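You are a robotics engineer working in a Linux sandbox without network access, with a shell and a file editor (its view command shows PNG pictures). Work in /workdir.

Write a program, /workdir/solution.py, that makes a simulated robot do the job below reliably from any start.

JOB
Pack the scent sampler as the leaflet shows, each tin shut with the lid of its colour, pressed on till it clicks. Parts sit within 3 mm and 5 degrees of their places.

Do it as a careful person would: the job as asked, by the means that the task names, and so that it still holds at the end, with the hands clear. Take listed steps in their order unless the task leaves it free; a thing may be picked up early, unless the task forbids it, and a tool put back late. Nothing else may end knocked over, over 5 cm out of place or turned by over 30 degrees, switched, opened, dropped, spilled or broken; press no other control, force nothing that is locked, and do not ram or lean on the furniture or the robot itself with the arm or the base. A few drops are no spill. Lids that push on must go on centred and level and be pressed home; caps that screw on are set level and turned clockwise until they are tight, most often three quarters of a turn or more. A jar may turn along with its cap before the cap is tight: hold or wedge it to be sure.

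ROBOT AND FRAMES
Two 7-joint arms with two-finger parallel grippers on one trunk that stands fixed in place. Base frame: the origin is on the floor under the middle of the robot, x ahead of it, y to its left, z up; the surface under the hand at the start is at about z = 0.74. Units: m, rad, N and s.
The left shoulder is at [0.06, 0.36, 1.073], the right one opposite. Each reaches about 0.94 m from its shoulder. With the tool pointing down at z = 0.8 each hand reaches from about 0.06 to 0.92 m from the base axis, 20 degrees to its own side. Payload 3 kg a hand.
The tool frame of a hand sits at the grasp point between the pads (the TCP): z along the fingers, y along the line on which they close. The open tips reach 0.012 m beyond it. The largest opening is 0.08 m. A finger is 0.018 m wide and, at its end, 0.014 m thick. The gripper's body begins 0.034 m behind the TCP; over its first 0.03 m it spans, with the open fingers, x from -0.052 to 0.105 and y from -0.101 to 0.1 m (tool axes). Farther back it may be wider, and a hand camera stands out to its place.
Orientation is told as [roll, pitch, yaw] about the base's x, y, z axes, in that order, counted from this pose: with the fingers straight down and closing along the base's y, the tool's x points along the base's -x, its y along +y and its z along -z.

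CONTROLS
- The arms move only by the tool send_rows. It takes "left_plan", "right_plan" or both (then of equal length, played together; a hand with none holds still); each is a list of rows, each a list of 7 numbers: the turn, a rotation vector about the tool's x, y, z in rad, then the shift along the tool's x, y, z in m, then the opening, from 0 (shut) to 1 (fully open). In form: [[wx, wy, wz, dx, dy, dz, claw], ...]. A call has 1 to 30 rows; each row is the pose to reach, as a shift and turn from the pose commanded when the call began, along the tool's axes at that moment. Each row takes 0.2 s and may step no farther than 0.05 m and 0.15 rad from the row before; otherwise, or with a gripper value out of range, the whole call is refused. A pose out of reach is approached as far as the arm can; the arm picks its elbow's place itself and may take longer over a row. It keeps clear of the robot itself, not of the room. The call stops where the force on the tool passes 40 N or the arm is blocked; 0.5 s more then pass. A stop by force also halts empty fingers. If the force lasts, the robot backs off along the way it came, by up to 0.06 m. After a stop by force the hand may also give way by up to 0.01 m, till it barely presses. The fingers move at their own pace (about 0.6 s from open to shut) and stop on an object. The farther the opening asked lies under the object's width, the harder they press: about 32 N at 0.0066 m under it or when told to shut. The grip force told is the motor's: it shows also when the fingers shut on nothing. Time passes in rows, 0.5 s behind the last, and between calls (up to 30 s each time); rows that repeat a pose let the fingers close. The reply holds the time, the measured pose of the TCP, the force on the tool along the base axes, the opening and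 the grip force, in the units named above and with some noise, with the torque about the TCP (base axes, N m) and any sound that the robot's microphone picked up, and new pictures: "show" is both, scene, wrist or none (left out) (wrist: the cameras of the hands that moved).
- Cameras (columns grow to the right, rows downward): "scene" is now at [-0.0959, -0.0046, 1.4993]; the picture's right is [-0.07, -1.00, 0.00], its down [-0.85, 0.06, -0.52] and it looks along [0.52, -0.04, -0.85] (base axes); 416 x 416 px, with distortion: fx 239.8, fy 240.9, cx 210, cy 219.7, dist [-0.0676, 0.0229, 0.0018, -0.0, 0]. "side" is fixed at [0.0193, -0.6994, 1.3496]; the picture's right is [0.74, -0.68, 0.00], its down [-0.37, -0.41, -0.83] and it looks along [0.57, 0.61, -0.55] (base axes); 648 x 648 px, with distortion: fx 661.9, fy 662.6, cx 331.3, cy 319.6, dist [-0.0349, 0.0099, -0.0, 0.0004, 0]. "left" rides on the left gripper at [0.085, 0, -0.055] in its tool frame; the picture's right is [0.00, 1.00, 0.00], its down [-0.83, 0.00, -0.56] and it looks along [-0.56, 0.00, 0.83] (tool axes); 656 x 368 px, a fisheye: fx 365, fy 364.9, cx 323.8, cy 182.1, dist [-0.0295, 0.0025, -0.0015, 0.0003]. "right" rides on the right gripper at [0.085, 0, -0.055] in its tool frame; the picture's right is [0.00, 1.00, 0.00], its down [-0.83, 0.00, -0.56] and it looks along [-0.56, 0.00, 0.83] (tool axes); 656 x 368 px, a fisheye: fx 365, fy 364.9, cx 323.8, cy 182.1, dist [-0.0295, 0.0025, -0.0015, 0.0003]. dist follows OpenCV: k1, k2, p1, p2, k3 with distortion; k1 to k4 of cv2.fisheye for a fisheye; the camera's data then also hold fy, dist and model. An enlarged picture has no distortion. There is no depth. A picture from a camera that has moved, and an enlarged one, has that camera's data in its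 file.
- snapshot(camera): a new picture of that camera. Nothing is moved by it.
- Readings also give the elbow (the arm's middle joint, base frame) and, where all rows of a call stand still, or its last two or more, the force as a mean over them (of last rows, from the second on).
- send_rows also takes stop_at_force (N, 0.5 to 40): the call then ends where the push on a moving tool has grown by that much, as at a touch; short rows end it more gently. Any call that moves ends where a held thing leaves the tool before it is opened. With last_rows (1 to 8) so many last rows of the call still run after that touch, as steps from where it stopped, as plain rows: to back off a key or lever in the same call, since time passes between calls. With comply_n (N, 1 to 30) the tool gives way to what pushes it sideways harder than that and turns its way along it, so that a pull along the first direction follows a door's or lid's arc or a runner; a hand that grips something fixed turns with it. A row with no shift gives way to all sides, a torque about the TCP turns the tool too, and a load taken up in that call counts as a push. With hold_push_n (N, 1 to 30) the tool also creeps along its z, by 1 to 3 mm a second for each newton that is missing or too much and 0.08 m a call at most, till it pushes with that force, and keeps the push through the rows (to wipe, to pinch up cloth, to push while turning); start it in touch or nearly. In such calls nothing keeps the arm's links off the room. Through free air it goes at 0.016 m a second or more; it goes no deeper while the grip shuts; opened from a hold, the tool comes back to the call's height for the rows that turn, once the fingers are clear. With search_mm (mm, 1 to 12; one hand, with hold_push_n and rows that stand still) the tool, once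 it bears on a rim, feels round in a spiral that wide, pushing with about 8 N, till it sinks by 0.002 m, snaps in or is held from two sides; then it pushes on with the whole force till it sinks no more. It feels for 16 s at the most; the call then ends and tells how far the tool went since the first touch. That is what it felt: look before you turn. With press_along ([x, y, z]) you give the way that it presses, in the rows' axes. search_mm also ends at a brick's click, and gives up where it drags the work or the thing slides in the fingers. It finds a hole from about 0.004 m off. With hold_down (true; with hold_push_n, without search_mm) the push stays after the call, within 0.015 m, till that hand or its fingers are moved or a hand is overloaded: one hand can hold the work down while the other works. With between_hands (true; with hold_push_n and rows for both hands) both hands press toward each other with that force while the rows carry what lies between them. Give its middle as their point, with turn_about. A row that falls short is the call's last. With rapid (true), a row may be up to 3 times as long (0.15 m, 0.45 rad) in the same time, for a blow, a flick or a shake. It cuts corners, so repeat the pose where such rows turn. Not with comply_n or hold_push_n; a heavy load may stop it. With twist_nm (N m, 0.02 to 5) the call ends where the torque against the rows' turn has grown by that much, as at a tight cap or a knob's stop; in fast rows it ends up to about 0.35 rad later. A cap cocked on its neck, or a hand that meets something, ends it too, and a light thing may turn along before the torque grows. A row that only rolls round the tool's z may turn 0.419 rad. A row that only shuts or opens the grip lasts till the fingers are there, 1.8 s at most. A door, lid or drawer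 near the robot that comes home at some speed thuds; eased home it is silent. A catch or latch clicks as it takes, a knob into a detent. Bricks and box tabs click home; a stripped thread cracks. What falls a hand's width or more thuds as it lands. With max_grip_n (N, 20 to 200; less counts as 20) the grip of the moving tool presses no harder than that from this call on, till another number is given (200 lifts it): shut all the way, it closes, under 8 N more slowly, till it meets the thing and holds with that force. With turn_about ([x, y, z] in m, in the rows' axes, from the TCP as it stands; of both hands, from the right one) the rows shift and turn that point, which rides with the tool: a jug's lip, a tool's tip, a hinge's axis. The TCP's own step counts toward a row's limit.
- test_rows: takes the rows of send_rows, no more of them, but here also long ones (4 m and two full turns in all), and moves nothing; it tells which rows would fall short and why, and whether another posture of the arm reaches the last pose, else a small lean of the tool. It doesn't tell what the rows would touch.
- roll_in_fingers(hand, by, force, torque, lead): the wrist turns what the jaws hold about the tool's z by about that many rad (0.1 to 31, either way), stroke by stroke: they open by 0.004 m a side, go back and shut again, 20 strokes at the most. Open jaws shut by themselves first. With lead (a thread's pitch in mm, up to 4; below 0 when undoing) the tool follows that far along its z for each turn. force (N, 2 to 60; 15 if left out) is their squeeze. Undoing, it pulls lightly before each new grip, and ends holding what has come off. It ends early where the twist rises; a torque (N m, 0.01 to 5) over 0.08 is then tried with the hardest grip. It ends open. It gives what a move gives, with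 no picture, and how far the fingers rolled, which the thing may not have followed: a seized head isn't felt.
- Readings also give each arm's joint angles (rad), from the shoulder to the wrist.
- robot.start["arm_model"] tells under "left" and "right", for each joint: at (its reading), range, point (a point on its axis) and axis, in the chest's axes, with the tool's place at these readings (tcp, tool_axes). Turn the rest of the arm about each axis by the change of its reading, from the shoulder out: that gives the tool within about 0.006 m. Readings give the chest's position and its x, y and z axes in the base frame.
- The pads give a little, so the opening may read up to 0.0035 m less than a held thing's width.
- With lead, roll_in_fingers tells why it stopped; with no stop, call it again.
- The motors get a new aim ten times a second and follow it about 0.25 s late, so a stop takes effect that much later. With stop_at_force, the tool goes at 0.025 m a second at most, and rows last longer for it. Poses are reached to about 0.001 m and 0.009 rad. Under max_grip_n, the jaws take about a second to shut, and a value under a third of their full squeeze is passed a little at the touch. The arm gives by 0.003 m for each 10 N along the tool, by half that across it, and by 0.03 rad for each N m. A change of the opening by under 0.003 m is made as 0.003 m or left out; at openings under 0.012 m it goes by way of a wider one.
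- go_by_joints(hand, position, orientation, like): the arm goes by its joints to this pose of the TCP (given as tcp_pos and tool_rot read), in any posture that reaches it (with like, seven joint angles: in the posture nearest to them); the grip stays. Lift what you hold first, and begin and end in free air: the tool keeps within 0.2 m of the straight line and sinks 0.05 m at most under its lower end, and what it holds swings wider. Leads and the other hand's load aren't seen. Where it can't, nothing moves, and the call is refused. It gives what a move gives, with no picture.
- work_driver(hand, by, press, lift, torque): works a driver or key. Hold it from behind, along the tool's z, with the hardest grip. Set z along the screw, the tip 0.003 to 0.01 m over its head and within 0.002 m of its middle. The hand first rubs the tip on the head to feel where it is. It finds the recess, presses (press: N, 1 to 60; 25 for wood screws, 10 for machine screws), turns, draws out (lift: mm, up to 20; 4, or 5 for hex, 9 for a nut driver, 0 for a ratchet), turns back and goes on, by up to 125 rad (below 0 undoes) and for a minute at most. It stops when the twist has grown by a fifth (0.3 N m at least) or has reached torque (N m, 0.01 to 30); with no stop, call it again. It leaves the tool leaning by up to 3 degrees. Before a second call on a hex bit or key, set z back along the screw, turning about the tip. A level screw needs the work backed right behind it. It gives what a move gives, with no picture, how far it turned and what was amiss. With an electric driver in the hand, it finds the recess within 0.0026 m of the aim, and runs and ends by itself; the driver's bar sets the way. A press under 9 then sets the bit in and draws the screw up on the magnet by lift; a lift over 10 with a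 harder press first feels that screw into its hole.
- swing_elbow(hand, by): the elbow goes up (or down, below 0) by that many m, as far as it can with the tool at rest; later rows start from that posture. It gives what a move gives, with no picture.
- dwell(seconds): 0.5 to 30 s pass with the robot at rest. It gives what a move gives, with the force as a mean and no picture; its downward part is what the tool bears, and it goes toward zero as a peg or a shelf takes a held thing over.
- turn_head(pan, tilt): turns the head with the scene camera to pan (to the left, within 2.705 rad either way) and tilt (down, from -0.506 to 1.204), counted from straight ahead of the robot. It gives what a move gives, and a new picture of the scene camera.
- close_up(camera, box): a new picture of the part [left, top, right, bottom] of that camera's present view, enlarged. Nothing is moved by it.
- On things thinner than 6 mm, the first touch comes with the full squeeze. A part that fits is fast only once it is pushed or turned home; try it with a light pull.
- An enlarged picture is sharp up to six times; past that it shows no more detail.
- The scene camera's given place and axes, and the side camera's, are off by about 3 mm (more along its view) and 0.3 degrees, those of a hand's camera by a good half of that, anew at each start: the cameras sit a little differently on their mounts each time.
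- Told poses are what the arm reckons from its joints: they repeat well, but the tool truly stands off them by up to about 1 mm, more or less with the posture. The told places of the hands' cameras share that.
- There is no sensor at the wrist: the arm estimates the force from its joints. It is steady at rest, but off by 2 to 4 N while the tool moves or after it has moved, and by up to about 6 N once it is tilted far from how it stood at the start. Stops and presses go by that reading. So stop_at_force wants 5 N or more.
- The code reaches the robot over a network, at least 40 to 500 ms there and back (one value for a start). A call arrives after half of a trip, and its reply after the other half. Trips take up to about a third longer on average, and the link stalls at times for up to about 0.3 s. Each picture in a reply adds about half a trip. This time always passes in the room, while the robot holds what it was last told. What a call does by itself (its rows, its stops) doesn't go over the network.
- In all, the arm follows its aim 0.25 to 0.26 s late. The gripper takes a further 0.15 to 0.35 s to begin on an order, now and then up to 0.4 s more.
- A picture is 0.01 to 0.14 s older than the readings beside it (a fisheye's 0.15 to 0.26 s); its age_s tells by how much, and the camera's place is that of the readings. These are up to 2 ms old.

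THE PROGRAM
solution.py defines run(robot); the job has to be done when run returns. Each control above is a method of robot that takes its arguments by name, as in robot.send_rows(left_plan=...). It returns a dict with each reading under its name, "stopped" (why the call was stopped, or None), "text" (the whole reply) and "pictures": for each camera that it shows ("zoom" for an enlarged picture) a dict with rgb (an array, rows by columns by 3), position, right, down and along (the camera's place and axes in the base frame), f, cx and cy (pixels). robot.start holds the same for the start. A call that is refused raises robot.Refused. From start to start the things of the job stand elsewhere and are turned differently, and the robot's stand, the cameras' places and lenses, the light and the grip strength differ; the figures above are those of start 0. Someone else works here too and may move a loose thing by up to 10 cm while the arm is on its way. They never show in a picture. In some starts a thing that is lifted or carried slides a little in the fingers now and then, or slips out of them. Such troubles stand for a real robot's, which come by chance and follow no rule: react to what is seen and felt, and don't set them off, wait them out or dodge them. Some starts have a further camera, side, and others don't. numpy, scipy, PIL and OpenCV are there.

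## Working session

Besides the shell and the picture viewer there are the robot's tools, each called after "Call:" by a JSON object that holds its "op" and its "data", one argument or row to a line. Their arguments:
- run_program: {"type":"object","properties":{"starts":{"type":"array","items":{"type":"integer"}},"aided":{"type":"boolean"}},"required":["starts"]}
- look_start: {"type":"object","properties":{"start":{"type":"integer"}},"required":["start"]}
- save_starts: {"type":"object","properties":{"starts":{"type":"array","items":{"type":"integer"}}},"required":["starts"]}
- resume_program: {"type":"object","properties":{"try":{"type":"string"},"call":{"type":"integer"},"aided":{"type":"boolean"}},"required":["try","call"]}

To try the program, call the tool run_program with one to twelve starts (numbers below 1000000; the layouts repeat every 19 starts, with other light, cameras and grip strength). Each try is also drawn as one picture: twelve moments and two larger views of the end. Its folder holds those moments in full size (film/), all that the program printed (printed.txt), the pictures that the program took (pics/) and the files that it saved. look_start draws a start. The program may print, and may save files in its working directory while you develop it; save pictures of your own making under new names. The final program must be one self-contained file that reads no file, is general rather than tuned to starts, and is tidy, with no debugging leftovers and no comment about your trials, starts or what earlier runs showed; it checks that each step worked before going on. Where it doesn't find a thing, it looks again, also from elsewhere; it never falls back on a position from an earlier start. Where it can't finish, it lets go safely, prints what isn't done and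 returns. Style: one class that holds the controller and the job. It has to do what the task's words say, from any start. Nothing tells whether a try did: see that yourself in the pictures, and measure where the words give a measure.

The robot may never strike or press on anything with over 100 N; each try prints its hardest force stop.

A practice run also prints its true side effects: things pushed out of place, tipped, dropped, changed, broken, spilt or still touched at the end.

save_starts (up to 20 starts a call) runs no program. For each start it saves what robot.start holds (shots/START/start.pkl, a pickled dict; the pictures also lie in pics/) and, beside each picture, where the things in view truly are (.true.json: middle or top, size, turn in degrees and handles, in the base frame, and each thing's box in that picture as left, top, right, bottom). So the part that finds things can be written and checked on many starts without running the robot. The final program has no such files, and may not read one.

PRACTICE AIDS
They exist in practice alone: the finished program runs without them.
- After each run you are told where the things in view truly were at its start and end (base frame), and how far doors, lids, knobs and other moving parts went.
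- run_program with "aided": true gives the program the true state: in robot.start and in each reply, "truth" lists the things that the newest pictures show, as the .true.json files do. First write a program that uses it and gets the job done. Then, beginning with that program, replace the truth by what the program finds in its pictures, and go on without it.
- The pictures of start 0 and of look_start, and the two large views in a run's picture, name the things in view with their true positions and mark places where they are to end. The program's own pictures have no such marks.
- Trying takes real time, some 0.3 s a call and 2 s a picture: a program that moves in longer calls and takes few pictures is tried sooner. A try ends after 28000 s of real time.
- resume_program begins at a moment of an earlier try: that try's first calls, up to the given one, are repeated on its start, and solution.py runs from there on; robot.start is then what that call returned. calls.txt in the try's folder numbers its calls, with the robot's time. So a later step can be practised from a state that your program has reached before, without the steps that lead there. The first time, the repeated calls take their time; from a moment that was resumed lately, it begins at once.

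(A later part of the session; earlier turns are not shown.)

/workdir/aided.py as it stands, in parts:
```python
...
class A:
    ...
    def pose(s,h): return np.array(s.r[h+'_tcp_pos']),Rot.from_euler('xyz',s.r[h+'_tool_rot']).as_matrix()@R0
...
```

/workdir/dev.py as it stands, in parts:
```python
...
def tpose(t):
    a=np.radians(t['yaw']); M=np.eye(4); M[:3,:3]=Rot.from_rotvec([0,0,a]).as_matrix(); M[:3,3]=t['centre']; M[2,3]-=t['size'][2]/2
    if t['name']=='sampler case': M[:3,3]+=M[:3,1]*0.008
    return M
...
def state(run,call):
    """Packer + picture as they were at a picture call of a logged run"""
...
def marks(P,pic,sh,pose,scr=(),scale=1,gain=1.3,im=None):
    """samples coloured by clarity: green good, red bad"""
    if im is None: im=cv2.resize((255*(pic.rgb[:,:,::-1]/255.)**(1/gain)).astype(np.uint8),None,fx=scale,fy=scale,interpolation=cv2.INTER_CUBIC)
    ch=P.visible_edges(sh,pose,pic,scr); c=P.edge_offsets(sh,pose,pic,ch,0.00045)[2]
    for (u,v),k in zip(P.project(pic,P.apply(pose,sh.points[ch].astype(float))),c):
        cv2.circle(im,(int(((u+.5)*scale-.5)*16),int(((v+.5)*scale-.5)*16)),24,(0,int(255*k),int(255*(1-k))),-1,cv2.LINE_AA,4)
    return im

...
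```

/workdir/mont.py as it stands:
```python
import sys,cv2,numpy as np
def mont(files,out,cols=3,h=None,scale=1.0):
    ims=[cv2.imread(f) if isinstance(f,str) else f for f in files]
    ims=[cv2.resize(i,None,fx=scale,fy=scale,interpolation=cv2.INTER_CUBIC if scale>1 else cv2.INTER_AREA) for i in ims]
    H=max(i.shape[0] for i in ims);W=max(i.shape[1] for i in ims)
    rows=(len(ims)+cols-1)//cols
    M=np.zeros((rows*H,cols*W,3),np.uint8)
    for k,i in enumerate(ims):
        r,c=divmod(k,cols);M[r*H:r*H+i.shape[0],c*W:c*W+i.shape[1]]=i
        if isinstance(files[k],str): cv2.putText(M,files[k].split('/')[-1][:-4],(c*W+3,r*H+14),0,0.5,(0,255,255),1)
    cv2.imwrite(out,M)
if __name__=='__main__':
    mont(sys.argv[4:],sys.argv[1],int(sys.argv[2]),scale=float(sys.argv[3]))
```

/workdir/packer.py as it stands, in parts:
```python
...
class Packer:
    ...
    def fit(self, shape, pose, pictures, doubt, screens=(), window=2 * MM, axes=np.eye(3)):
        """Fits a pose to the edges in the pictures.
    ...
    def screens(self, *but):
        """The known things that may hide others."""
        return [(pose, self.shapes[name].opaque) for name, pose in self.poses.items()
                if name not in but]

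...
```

```bash
cd /workdir; export OMP_NUM_THREADS=1 OPENBLAS_NUM_THREADS=1; python ba.py 014_start26 015_start20 015_start22 015_start21 015_start25 > v/ba.txt 2>&1 &
cd /workdir; cat > t7.py <<'E'
from dev import *
ims=[]
for c in (378,371,391,367):
    P,pic=state('014_start26',c); sh=P.shapes['cover']; pose=P.poses['cover']
    if c!=378: pose=tpose(P.T['case cover'][0])
    f=P.fit(sh,pose,[pic],[.002,.002,.0003,.002,.002,.01],P.screens('cover')); ims.append(marks(P,pic,sh,f.pose,P.screens('cover'),1,1.6)); print(c,f.edges,np.round(f.pose[:3,3]*1000,1))
mont(ims,'v/a.png',2,scale=1)
E
python t7.py
```

```text
378 0.43159384 [623.8 -44.1 856.1]
371 0.8609733 [ 738.8 -362.2  751. ]
391 0.6232545 [625.2 -43.  759.4]
367 0.5680715 [ 741.5 -363.9  751.2]
```

View /workdir/v/a.png

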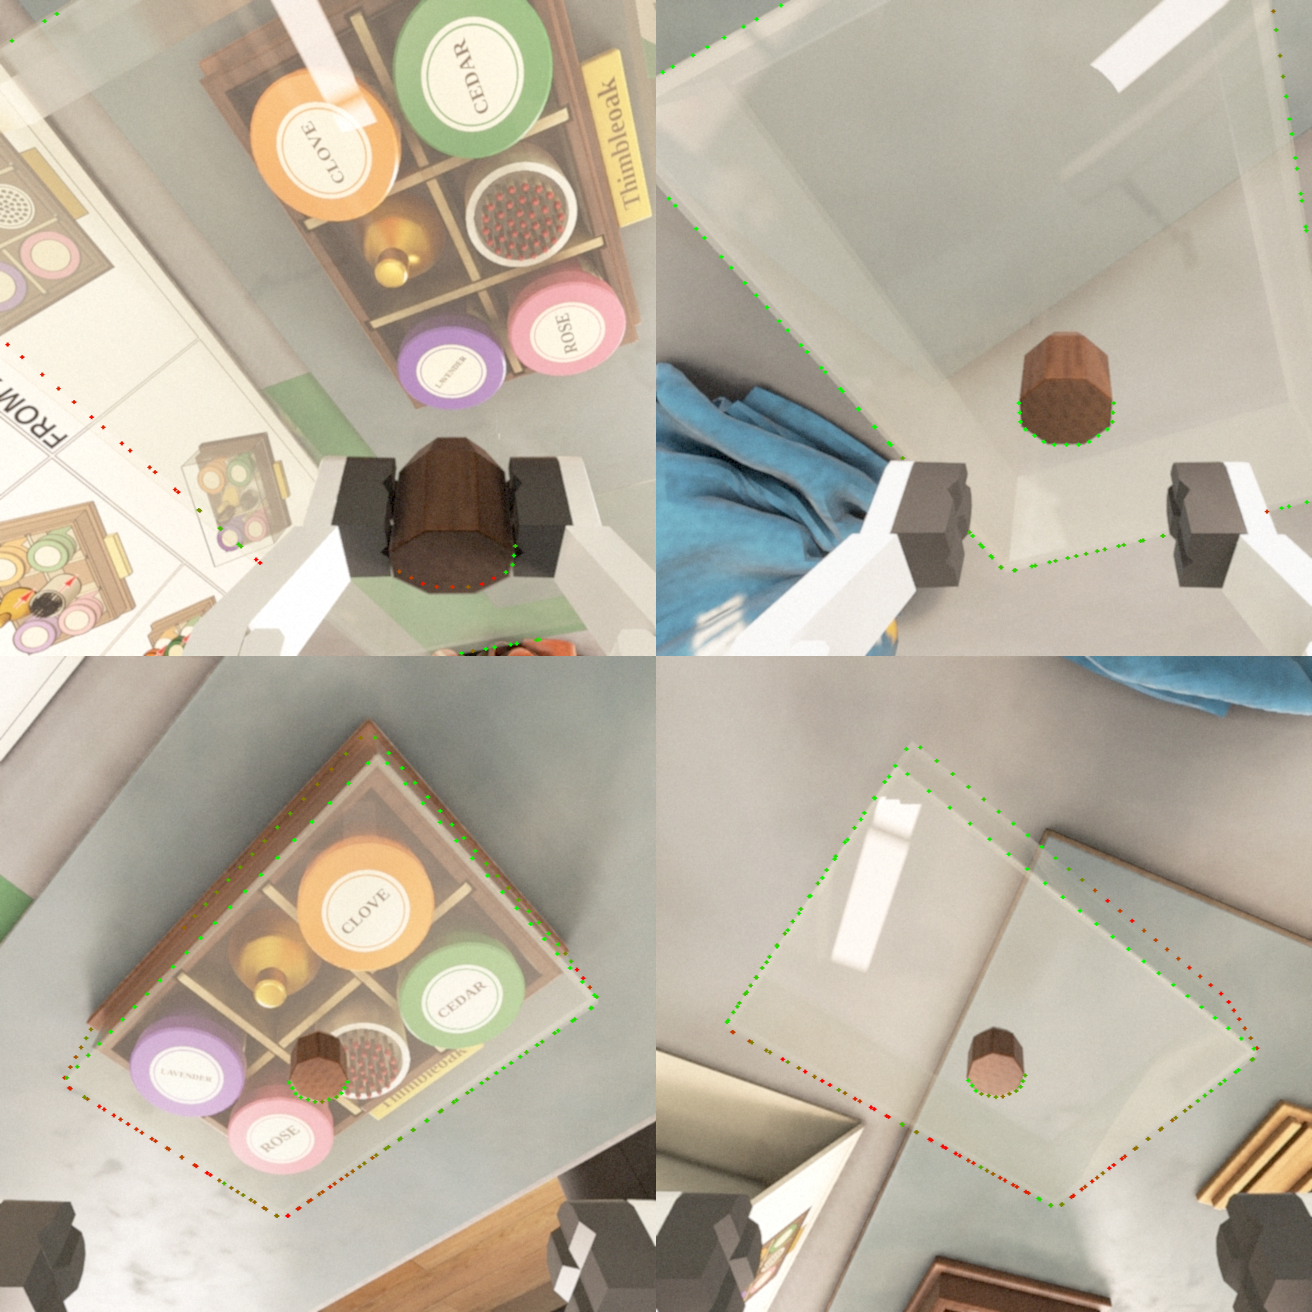

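```bash
cd /workdir; sleep 150; cat v/ba.txt | cut -c1-330
```

```text
(no output)
```

```bash
cd /workdir; sleep 30; cat v/ba.txt | cut -c1-330; pgrep -f ba.py
```

```text
('014_start26', 'left') [ 0.58 -0.26  0.13] [0.04 0.07 0.19] used [-0.38  1.04  3.21]
('014_start26', 'right') [-1.27  1.06 -0.17] [0.06 0.03 0.01] used [ 1.26 -0.88  0.18]
('015_start20', 'left') [-0.25 -0.61  0.29] [-0.03  0.16  0.11] used [-2.29  0.33  0.47]
('015_start20', 'right') [0.78 0.24 0.35] [-0.09  0.    0.18] used [ 1.29 -1.42 -1.22]
('015_start22', 'left') [ 0.57 -0.56  0.11] [ 0.    0.17 -0.26] used [-1.14  0.47  0.32]
('015_start22', 'right') [-0.61 -0.42 -0.41] [-0.25 -0.04 -0.1 ] used [ 3.31 -1.56 -2.59]
('015_start21', 'left') [-0.07 -1.12 -0.25] [-0.    0.13 -0.38] used [ 1.75  1.11 -0.17]
('015_start21', 'right') [-0.73 -0.89  0.06] [-0.15  0.35 -0.51] used [ 0.07 -0.52 -2.4 ]
('015_start25', 'left') [ 0.3  -0.9  -0.66] [0.   0.1  0.02] used [-0.71  0.66 -1.11]
('015_start25', 'right') [ 0.04  0.44 -0.81] [ 0.15  0.28 -0.29] used [-0.25  0.02 -0.52]
per picture rms [0.31 0.3  0.24] [0.02 0.02 0.02]
bell 13 r6.4@39.4 +0.01(0.06) z39.4@6.4 -0.67(0.13) r15.7@15.6 +0.21(0.14) z15.6@15.7 -0.97(0.24) r22.5@0.2 +0.04(0.03) z0.2@22.5 -0.43(0.12) flank -0.14(0.07)
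case 54 x37.8 +0.11(0.05) x41.3 +0.00(1.00) x41.4 +0.00(1.00) x48.2 +0.00(1.00) x55.1 +0.00(1.00) x62.0 -0.00(1.00) x68.9 +0.00(1.00) x75.8 -0.00(1.00) x82.7 -0.00(1.00) x85.1 +0.16(0.03) x89.6 -0.00(1.00) x93.1 +0.08(0.04) x96.5 +0.00(1.00) x99.9 +0.12(0.04) y56.2 +0.10(0.02) y60.3 -0.00(1.00) y60.4 +0.07(0.03) y63.9 +0.08(0.03
cover 2 x +0.07(0.15) y -0.12(0.11) top -1.10(0.39) z0 -0.92(0.56) kr -0.28(0.22) ktop -0.54(0.48) kbot +0.00(1.00)
divider 42 x -0.20(0.04) y +0.05(0.01) top -0.13(0.10) z0 -0.07(0.11)
lid 27 r17.0@10.6 +0.00(0.01) z10.6@17.0 +0.10(0.10) r26.5@9.6 +0.05(0.03) z9.6@26.5 -0.16(0.11) r26.6@0.0 -0.03(0.03) z0.0@26.6 -0.10(0.11) flank +0.03(0.04)
pot 15 r19.4@31.6 +0.02(0.03) z31.6@19.4 -0.08(0.10) r22.4@1.0 +0.03(0.04) z1.0@22.4 +0.01(0.11) r22.5@31.6 +0.03(0.04) z31.6@22.5 -0.15(0.12) flank +0.01(0.03)
tin 50 r23.1@30.0 -0.06(0.02) z30.0@23.1 -0.54(0.11) r23.2@35.8 -0.03(0.03) z35.8@23.2 -0.38(0.11) r23.9@35.5 -0.02(0.02) z35.5@23.9 -0.51(0.11) r24.0@0.8 -0.02(0.03) z0.8@24.0 -0.22(0.13) flank +0.02(0.02)
```

```bash
cd /workdir && wc -l src/*.py && cat src/p1_head.py
```

```text
   16 src/collect.py
   60 src/log.py
  432 src/p1_head.py
  282 src/p2_see.py
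  142 src/p3_move.py
   75 src/p4_find.py
  163 src/p5_plan.py
  485 src/p6_job.py
 1655 total
"""Packs the scent sampler: dividers, tins, lids, match pot, snuffer bell and cover.

Things are found by fitting their outlines to the hand cameras' pictures. Each one is then
moved with a grasp that is checked for reach and clearance, and is looked at again over its
place and after it is let go. Poses are 4 x 4 matrices in the base frame; a thing's own frame
has its origin in the middle of its underside, z up and its front (plate, label) toward -y.
"""
from types import SimpleNamespace as Record

import cv2
import numpy as np
from scipy.spatial import ConvexHull
from scipy.spatial.transform import Rotation

HANDS = ("left", "right")
UP = np.array([0.0, 0.0, 1.0])
TOOL_DOWN = np.diag([-1.0, 1.0, -1.0, 1.0])
MM = 0.001

# The leaflet's plan in the order of its steps: what each part goes on, and its x, y, z (mm) and
# turn (degrees) there.
CELLS = {"purple": (-58, 29), "orange": (58, 29), "green": (58, -29), "pink": (-58, -29)}
PLAN = {
    "long divider": ("case", 0, 0, 8, 0),
    "first short divider": ("case", -29, 0, 8, 90),
    "second short divider": ("case", 29, 0, 8, 90),
    **{colour + " tin": ("case", x, y, 8, 0) for colour, (x, y) in CELLS.items()},
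    **{colour + " lid": (colour + " tin", 0, 0, 29.2, 0) for colour in CELLS},
    "match pot": ("case", 0, -29, 8, 0),
    "snuffer bell": ("case", 0, 29, 8, 0),
    "cover": ("case", 0, 0, 8, 0),
}

TABLE_TOP = 0.74
BOARD_TOP = TABLE_TOP + 12 * MM
WIDEST_GAP = 0.08
USUAL_POSTURE = np.array([0.3, 0.3, 0.0, 2.0, 0.0, 0.8, -0.8])
LEAST_ELBOW_BEND = 0.75
LEAST_SPARE = 8 * MM
PRESS_SLANT = 0.3
GAMMA = 2.2
LABEL_HALF_ANGLE = 48
LOOKING_HEIGHT = 0.07
PAD_OUTLINE = ((8.75, 3, 9.9), (8.75, 9.67, 9.9), (8.75, 9.67, -4.37), (-10.84, 9.67, -4.37),
               (-10.84, 3, -4.37))
WORKING_AREA = ((0.62, -0.08), (0.32, 0.6))

# Rounds of views over the table: the camera's x, distance to the side, z, and the x it faces.
SURVEY_VIEWS = (((0.48, 0.17, 1.17, 0.56), (0.52, 0.27, 1.16, 0.76)),
                ((0.42, 0.3, 1.08, 0.52), (0.6, 0.15, 1.12, 0.72)),
                ((0.4, 0.14, 1.05, 0.62), (0.64, 0.36, 1.14, 0.7)))
LEANS = (0, -12, 12, -24, 24)
STEEP_LEANS = (-45, -60, -75, -90, -105, -120, -135, 45, 60, 75, 90, 105, 120, 135)

# How each paint may look: (hue, hue tolerance, least and most saturation, least value).
PAINTS = {
    "purple": [(275, 25, 0.30, 1.0, 0.05)],
    "orange": [(26, 11, 0.62, 1.0, 0.36)],
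    "green": [(122, 28, 0.35, 1.0, 0.05)],
    "pink": [(348, 15, 0.33, 0.8, 0.25)],
    "cream": [(40, 180, 0.0, 0.46, 0.52)],
    "white": [(40, 180, 0.0, 0.42, 0.36)],
    "plain": [(40, 180, 0.0, 0.36, 0.02)],
    "red": [(6, 13, 0.48, 1.0, 0.10)],
    "brass": [(43, 14, 0.50, 1.0, 0.12)],
    "walnut": [(18, 8, 0.40, 0.85, 0.05)],
    "birch": [(39, 10, 0.28, 0.70, 0.25), (50, 20, 0.0, 0.5, 0.96)],
}


class Trouble(Exception):
    """A step did not go as planned."""


class Packer:
    """The controller and the job."""

    def __init__(self, robot):
        self.robot, self.readings = robot, robot.start
        self.random = np.random.default_rng(0)
        self.shapes, self.hand = self.make_shapes(), self.hand_shape()
        self.poses, self.packed, self.lost, self.labelled = {}, set(), set(), set()
        self.working = self.held = self.grasp = self.width = self.source = self.board_outline = None
        self.shoulders = {hand: np.add(robot.start["arm_model"][hand]["point"][0],
                                       robot.start["chest position"]) for hand in HANDS}
        self.parks = {hand: self.frame((0.42, side * 0.48, 1.05)) @ TOOL_DOWN
                      for hand, side in zip(HANDS, (1, -1))}
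        self.camera_errors = {hand: np.eye(4) for hand in HANDS}
        self.aims = {hand: self.tool(hand) for hand in HANDS}
        self.claws = {hand: 1.0 for hand in HANDS}
        self.lenses = {hand: self.develop(robot.start["pictures"][hand]) for hand in HANDS}
        camera = self.frame(self.lenses["left"].position)
        camera[:3, :3] = Rotation.from_matrix(self.lenses["left"].axes).as_matrix()
        self.mount = np.linalg.inv(self.tool("left")) @ camera

    # ------------------------------------------------------------------ geometry

    @staticmethod
    def frame(position=(0, 0, 0), turn=(0, 0, 0)):
        """Pose(s) from positions and rotation vectors."""
        position, turn = np.asarray(position, float), np.asarray(turn, float)
        count = np.broadcast_shapes(position.shape[:-1], turn.shape[:-1])
        pose = np.zeros(count + (4, 4))
        pose[..., :3, :3] = Rotation.from_rotvec(turn.reshape(-1, 3)).as_matrix().reshape(
            turn.shape[:-1] + (3, 3))
        pose[..., :3, 3] = position
        pose[..., 3, 3] = 1.0
        return pose

    @staticmethod
    def apply(pose, points):
        return points @ np.swapaxes(pose[..., :3, :3], -1, -2) + pose[..., None, :3, 3]

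    @staticmethod
    def shifted(pose, by):
        pose = pose.copy()
        pose[..., :3, 3] += by
        return pose

    @staticmethod
    def unit(vector):
        vector = np.asarray(vector, float)
        return vector / (np.linalg.norm(vector, axis=-1, keepdims=True) + 1e-12)

    @staticmethod
    def wrap(angle, period=2 * np.pi):
        return (angle + period / 2) % period - period / 2

    @staticmethod
    def yaw(pose):
        return np.arctan2(pose[..., 1, 0], pose[..., 0, 0])

    @staticmethod
    def tilt(pose):
        return np.arccos(np.clip(pose[..., 2, 2], -1, 1))

    @staticmethod
    def turn_between(first, second):
        """Rotation vector, in base axes, that takes the first pose to the second."""
        return Rotation.from_matrix(second[:3, :3] @ first[:3, :3].T).as_rotvec()

    def nudged(self, pose, shift, turn, pivot):
        """Pose(s) turned about the own point `pivot` and shifted, both in base axes."""
        centre = self.apply(pose, pivot[None])[..., 0, :]
        return self.frame(centre + shift, turn) @ self.shifted(pose, -centre)

    # ------------------------------------------------------------------ shapes

    @staticmethod
    def convex(corners):
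        """A convex solid: its face planes, corners and bounding sphere. Corners in mm."""
        corners = np.asarray(corners, float) * MM
        planes = np.unique(ConvexHull(corners).equations.round(6), axis=0)
        centre = (corners.min(0) + corners.max(0)) / 2
        return Record(planes=planes, corners=corners, centre=centre,
                      radius=np.linalg.norm(corners - centre, axis=1).max())

    def block(self, xs, ys, zs):
        return self.convex([(x, y, z) for x in xs for y in ys for z in zs])

    def drum(self, *rings, sides=24):
        """The convex solid round the z axis through rings of (radius, height)."""
        angles = np.arange(sides) * 2 * np.pi / sides
        return self.convex([(r * np.cos(a), r * np.sin(a), z) for r, z in rings for a in angles])

    def line(self, start, end, face, other, always=False, spacing=7.0):
        """Edge samples, each a row of point, tangent, both faces' normals and `always`.

        An edge shows where it is an outline; with `always`, wherever either face shows.
        """
        start, end = np.asarray(start, float), np.asarray(end, float)
        count = max(1, round(np.linalg.norm(end - start) / spacing))
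        along = self.unit(end - start)
        return [np.r_[(start + (end - start) * (k + 0.5) / count) * MM, along, face, other, always]
                for k in range(count)]

    def loop(self, outline, z, face, always=False, spacing=7.0, inward=False):
        """Samples of a level polygon, counter-clockwise, between a level face and its walls."""
        rows = []
        for start, end in zip(outline, list(outline[1:]) + [outline[0]]):
            wall = self.unit([end[1] - start[1], start[0] - end[0], 0]) * (-1 if inward else 1)
            rows += self.line((*start, z), (*end, z), face, wall, always, spacing)
        return rows

    def prism(self, outline, low, high, always=False, spacing=7.0):
        """Samples of all the edges of an upright prism."""
        rows = self.loop(outline, high, UP, always, spacing)
        rows += self.loop(outline, low, -UP, always, spacing)
        walls = [self.unit([b[1] - a[1], a[0] - b[0], 0])
                 for a, b in zip(outline, list(outline[1:]) + [outline[0]])]
        for k, corner in enumerate(outline):
            rows += self.line((*corner, low), (*corner, high), walls[k - 1], walls[k], False,
                              spacing)
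        return rows

    def ring(self, radius, z, face, other, always=False, count=36):
        """Samples of a circle round the z axis; normals are given as (outward, upward)."""
        rows = []
        for angle in np.arange(count) * 2 * np.pi / count:
            out = np.array([np.cos(angle), np.sin(angle), 0])
            rows.append(np.r_[(out * radius + UP * z) * MM, np.cross(UP, out),
                              self.unit(out * face[0] + UP * face[1]),
                              self.unit(out * other[0] + UP * other[1]), always])
        return rows

    def flank(self, low, high, levels, count=30):
        """Samples of the side of a cone between two rings of (radius, height)."""
        rows, half = [], np.pi / count
        for angle in np.arange(count) * 2 * half:
            out = np.array([[np.cos(a), np.sin(a), 0] for a in (angle, angle - half, angle + half)])
            faces = self.unit(out[1:] * (high[1] - low[1]) + UP * (low[0] - high[0]))
            start, end = out[0] * low[0] + UP * low[1], out[0] * high[0] + UP * high[1]
            rows += self.line(start, end, *faces, spacing=np.linalg.norm(end - start) / levels)
        return rows

    def band(self, radius, z, normal, paint, count=8):
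        """Paint samples round the z axis, each as (point, normal, paint)."""
        outs = [np.array([np.cos(a), np.sin(a), 0])
                for a in (np.arange(count) + 0.5) * 2 * np.pi / count]
        return [(out * radius + UP * z, out * normal[0] + UP * normal[1], paint) for out in outs]

    def shape(self, edges, paints, solids, **more):
        edges = np.array(edges, np.float32)
        corners = np.vstack([solid.corners for solid in solids])
        centre = (corners.min(0) + corners.max(0)) / 2
        fields = dict(
            points=edges[:, :3], tangents=edges[:, 3:6], faces=edges[:, 6:9],
            others=edges[:, 9:12], always=edges[:, 12] > 0,
            spots=np.array([paint[0] for paint in paints], np.float32) * np.float32(MM),
            spot_faces=self.unit([paint[1] for paint in paints]).astype(np.float32),
            paints=np.array([list(PAINTS).index(paint[2]) for paint in paints]),
            solids=solids, opaque=solids, corners=corners, centre=centre,
            radius=np.linalg.norm(corners - centre, axis=1).max(), height=corners[:, 2].max(),
            period=0.0, grid=5 * MM, lying=np.pi / 2, floor=BOARD_TOP, sure=0.5,
            hover=28 * MM, proud=4 * MM, slides=False,
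            spins=np.arange(24) * np.pi / 12, skin=self.skin(solids, 8 * MM))
        return Record(**{**fields, **more})

    @staticmethod
    def oblong(x, y):
        return [(-x, -y), (x, -y), (x, y), (-x, y)]

    def case_shape(self):
        edges = self.loop(self.oblong(85.1, 56.2), 30, UP, True, inward=True)
        slots = [(89.4, 0, 1, 0), (-89.4, 0, -1, 0)]
        slots += [(x, 60.4 * side, 0, side) for x in (-29, 29) for side in (-1, 1)]
        edges = [row for row in edges
                 if all(np.hypot(row[0] / MM - x, row[1] / MM - y) > 6 for x, y, _, _ in slots)]
        for x, y, out_x, out_y in slots:
            out, side = np.array([out_x, out_y, 0.0]), np.array([-out_y, out_x, 0.0])
            back = np.array([x, y, 30.0])
            edges += self.line(back - 2 * side, back + 2 * side, UP, -out, True, 2)
        edges += self.loop(self.oblong(93.05, 63.9), 27.8, UP)
        edges += [row for row in self.prism(self.oblong(99.9, 70.9), 0.8, 7.3)
                  if row[1] > -70 * MM or abs(row[0]) > 40 * MM]
        edges += self.prism([(x, y - 78.9) for x, y in self.oblong(37.8, 8)], 0.4, 7.6, spacing=6)
        paints = [((x, y, 30), UP, "walnut") for x in (-70, -10, 10, 70) for y in (-60, 60)]
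        paints += [((x, y, 30), UP, "walnut") for x in (-89, 89) for y in (-30, 30)]
        paints += [((x, -81, 8), UP, "brass") for x in (-34, -20, -6, 6, 20, 34)]
        solids = [self.block((-100, 100), (-71, 71), (0, 8)),
                  self.block((-38, 38), (-87, -71), (0, 8))]
        for side in (-1, 1):
            solids.append(self.convex([(x, side * y, z) for x in (-91, 91)
                                       for y, z in ((56, 8), (64, 8), (64, 28), (62, 30), (56, 30))]))
            solids.append(self.convex([(side * x, y, z) for y in (-62, 62)
                                       for x, z in ((85, 8), (93, 8), (93, 28), (91, 30), (85, 30))]))
        return self.shape(edges, paints, solids, period=2 * np.pi, grid=8 * MM)

    def divider_shape(self, half, notches):
        """A slat with notches at the given x; they open upward if there are two."""
        def comb(y, deep):
            return [(x + dx, z) for x in notches
                    for dx, z in ((-2.4, y), (-2.4, deep), (2.4, deep), (2.4, y))]
        if len(notches) == 2:
            outline = [(-half, 0), (half, 0), (half, 22)] + comb(22, 11)[::-1] + [(-half, 22)]
        else:
            outline = [(-half, 0)] + comb(0, 11) + [(half, 0), (half, 22), (-half, 22)]
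        rows = [row for row in self.prism(outline, -2, 2, True, 5) if abs(row[3]) > 0.5]
        rows += [row for row in self.prism(outline, -2, 2, True, 1.8) if abs(row[4]) > 0.5]
        edges = np.array(rows + [row for row in self.prism(outline, -1, 1, True, 0.4)
                                 if abs(row[5]) > 0.5])
        for start in (0, 3, 6, 9):
            edges[:, start:start + 3] = edges[:, [start, start + 2, start + 1]] * [1, -1, 1]
        xs = np.linspace(8 - half, half - 8, 6)
        paints = [((x, 2 * side, z), (0, side, 0), "birch") for x in xs for side in (-1, 1)
                  for z in (10, 18)]
        paints += [((x, 0, z), (0, 0, z - 1), "birch") for x in xs for z in (0, 22)]
        bites = {-15: 0, 15: 1.5, -45: 1, 45: 2.5} if len(notches) == 2 else {16: 0, -16: 1, -38: 2}
        holds = [hold for x, penalty in bites.items()
                 for hold in self.holds((x, 0, 16), 4, LEANS, penalty=penalty)]
        return self.shape(edges, paints, [self.block((-half, half), (-2, 2), (0, 22))],
                          holds=holds, spins=np.array([0, np.pi]),
                          period=np.pi, slides=True, sure=0.58, floor=BOARD_TOP + 6 * MM)

    def tin_shape(self, colour):
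        edges = self.ring(23.9, 35.5, (0, 1), (1, 0)) + self.ring(23.2, 35.8, (0, 1), (-1, 0))
        edges += self.ring(24, 0.8, (0, -1), (1, 0)) + self.flank((24.1, 2), (24.1, 34), 4)
        edges += self.ring(23.1, 30, (-1, 0), (-1, 0), True)
        paints = self.band(24, 30, (1, 0), colour, 12) + self.band(24, 5, (1, 0), colour)
        paints += self.band(7, 36, (0, 1), "cream", 4) + self.band(14, 0, (0, -1), colour, 6)
        holds = self.holds((0, 0, 31.5), 48, LEANS) + self.holds((0, 0, 19), 48, STEEP_LEANS, 4)
        return self.shape(edges, paints, [self.drum((24, 0), (24, 35.9))], holds=holds,
                          opaque=[self.drum((24, 0), (24, 30))])

    def lid_shape(self, colour):
        edges = self.ring(26.5, 9.6, (0, 1), (1, 0)) + self.ring(26.6, 0, (0, -1), (1, 0))
        edges += self.ring(17, 10.6, (0, 1), (0, 1), True, 28)
        edges += self.flank((26.6, 1), (26.6, 9), 1)
        paints = self.band(21.5, 10.4, (0, 1), colour, 10) + self.band(9, 10.4, (0, 1), "cream", 6)
        paints += self.band(26.5, 5, (1, 0), colour, 6) + self.band(12, 0, (0, -1), colour)
        return self.shape(edges, paints, [self.drum((26.5, 0), (26.5, 10.4))],
                          holds=self.holds((0, 0, 7), 53, LEANS, rise=8), hover=22 * MM, proud=4.5 * MM)

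    def pot_shape(self):
        edges = self.ring(22.5, 31.6, (0, 1), (1, 0)) + self.ring(22.45, 1, (0, -1), (1, 0))
        edges += self.ring(19.4, 31.6, (0, 1), (-1, 0)) + self.flank((22.5, 2), (22.5, 29), 4)
        paints = self.band(22.5, 22, (1, 0), "white", 10) + self.band(21, 31, (0, 1), "white", 6)
        paints += self.band(8, 40, (0, 1), "red", 8) + self.band(12, 0, (0, -1), "white", 6)
        solids = [self.drum((22.5, 0), (22.5, 31)), self.drum((17.5, 31), (17.5, 40))]
        holds = self.holds((0, 0, 28.5), 45, LEANS, rise=4)
        holds += self.holds((0, 0, 17), 45, STEEP_LEANS, 4)
        return self.shape(edges, paints, solids, holds=holds)

    def bell_shape(self):
        edges = self.ring(22.5, 0.2, (0, -1), (1, 0.42)) + self.flank((22.5, 0), (15.8, 16), 2)
        edges += self.ring(15.7, 15.6, (1, 0.42), (0.62, 0.8)) + self.flank((6.8, 29), (6.8, 38), 2)
        edges += self.ring(6.4, 39.4, (0, 1), (1, 0), count=18)
        paints = self.band(19, 8, (1, 0.42), "brass") + self.band(11, 20, (0.6, 0.8), "brass", 6)
        paints += self.band(12, 0, (0, -1), "brass", 6) + [((0, 0, 40), UP, "brass")]
        solids = [self.drum((22.5, 0), (15.7, 16.2), (5, 25)),
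                  self.drum((6.8, 25), (6.8, 38.5), (5.5, 40), sides=12)]
        holds = self.holds((0, 0, 33), 13, LEANS + STEEP_LEANS, 7)
        return self.shape(edges, paints, solids, holds=holds, lying=1.96)

    def cover_shape(self):
        knob = [(12.3 * np.cos(a), 12.3 * np.sin(a)) for a in np.arange(8) * np.pi / 4]
        edges = self.prism(self.oblong(96.8, 67.8), 0, 47, spacing=8)
        edges += self.loop(self.oblong(96.8, 67.8), 47, UP, True, 9)
        edges += self.prism(knob, 50, 71, spacing=3.5)
        paints = self.band(7, 71, (0, 1), "walnut") + self.band(12, 62, (1, 0), "walnut")
        paints += self.band(42, 49, (0, 1), "plain", 12)
        solids = [self.block((-97, 97), (-68, 68), (0, 49)), self.drum((13, 49), (13, 71), sides=8)]
        return self.shape(edges, paints, solids, opaque=solids[1:], period=np.pi, sure=0.36,
                          holds=self.holds((0, 0, 57.5), 24, LEANS, rise=8),
                          spins=np.arange(1, 16, 2) * np.pi / 8)

    def stand_shape(self):
        solids = [self.block((-45, 45), (-55, 55), (0, 6))]
        solids += [self.block((-40, 40), (y - 7, y + 7), (6, 13)) for y in (-40, 0, 40)]
        return self.shape(self.prism(self.oblong(45, 55), 0, 6), [((0, 20, 6), UP, "walnut")], solids)

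    def leaflet_shape(self):
        """A sheet that leans back on its foot; the frame lies under its lower edge."""
        lean = self.frame(turn=(1.107, 0, 0))
        edges = np.array(self.loop([(-210, 0), (210, 0), (210, 297), (-210, 297)], 0, UP, True, 14))
        edges[:, :12] = (edges[:, :12].reshape(-1, 3) @ lean[:3, :3].T).reshape(-1, 12)
        sheet = [(x, y, 0) for x in (-204, -20, 204) for y in (15, 60, 120, 180)]
        paints = [(lean[:3, :3] @ spot, lean[:3, 2], "cream") for spot in sheet]
        solid = self.convex([(x, y, z) for x in (-210, 210)
                             for y, z in ((0, 0), (190, 0), (133, 265.6))])
        return self.shape(edges, paints, [solid], period=2 * np.pi, sheet=lean,
                          grid=12 * MM, floor=TABLE_TOP)

    def pads_shape(self, gap):
        """The outlines of the fingers' black pads in the tool frame, centred on the camera."""
        edges, paints = [], []
        for side in (-1, 1):
            path = [(x, side * (gap / MM / 2 + y), z) for x, y, z in PAD_OUTLINE]
            for start, end in zip(path, path[1:]):
                start, end = np.array([[0.88, 0.12], [0.12, 0.88]]) @ [start, end]
                edges += self.line(start, end, (1, 0, 0), (1, 0, 0), True, 1.2)
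            paints += [((9, side * (gap / MM / 2 + 10), z), (1, 0, 0), "white") for z in (-4, 2, 8)]
        return self.shape(edges, paints, [self.block((-9, 9), (-54, 54), (-7, 12))], opaque=[],
                          centre=self.mount[:3, 3])

    def make_shapes(self):
        shapes = {
            "leaflet": self.leaflet_shape(),
            "case": self.case_shape(), "cover": self.cover_shape(), "stand": self.stand_shape(),
            "long divider": self.divider_shape(87.7, (-29, 29)),
            "first short divider": self.divider_shape(58.7, (0,)),
            "second short divider": self.divider_shape(58.7, (0,)),
            "match pot": self.pot_shape(), "snuffer bell": self.bell_shape()}
        for colour in CELLS:
            shapes[colour + " tin"] = self.tin_shape(colour)
            shapes[colour + " lid"] = self.lid_shape(colour)
        return shapes

    def holds(self, bite, width, leans, depth=7.5, rise=0.0, penalty=0.0):
        """Ways to pinch a thing across its y at the point `bite`, `depth` mm beyond the TCP.

        With `rise`, leaning fingers bite higher, so that their corners reach no lower.
        """
        return [Record(width=width * MM, penalty=penalty,
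                       grasp=self.frame((bite + UP * rise * abs(np.sin(lean))) * MM, (0, lean, 0))
                       @ TOOL_DOWN @ self.frame((0, 0, -depth * MM))) for lean in np.radians(leans)]

    def hand_shape(self):
        """A finger at no opening and the rest of the hand, as solids and as surface points."""
        finger = [self.block((-9, 9), (0, 14), (-10, 12)),
                  self.convex([(x, y, z) for x in (-11, 11)
                               for y, z in ((4, -8), (16, -2), (28, -36), (4, -36))])]
        body = [self.block((-33, 33), (-101, 101), (-110, -34)),
                self.block((-52, 107), (-30, 30), (-110, -34)),
                self.drum((62, -300), (62, -110), sides=12)]
        return Record(finger=finger, body=body, finger_skin=self.skin(finger, 3 * MM),
                      body_skin=self.skin(body, 16 * MM))

    @staticmethod
    def skin(solids, spacing):
        """Points about `spacing` apart on the surfaces of solids."""
        clouds = []
        for solid in solids:
            kept = [solid.corners]
            for a, b, c in solid.corners[ConvexHull(solid.corners).simplices]:
                count = int(max(np.linalg.norm([b - a, c - a, c - b], axis=1)) / spacing * 2) + 2
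                u, v = np.meshgrid(*[np.linspace(0, 1, count)] * 2)
                kept.append((a + u[..., None] * (b - a) + v[..., None] * (c - a))[u + v <= 1.0001])
            points = np.vstack(kept)
            first = np.unique(np.rint(points / spacing), axis=0, return_index=True)[1]
            clouds += [solid.corners, points[first]]
        return np.vstack(clouds)

    def hand_screens(self, pose, gap):
        """The fingers at an opening, as (pose, solids)."""
        return [(pose @ self.frame(turn=UP * angle) @ self.frame((0, gap / 2, 0)), self.hand.finger)
                for angle in (0, np.pi)]

    def hand_points(self, gap):
        """Points on both fingers at an opening, in the tool frame."""
        points = self.hand.finger_skin + [0, gap / 2, 0]
        return np.vstack([points, points * [1, -1, 1]])
```

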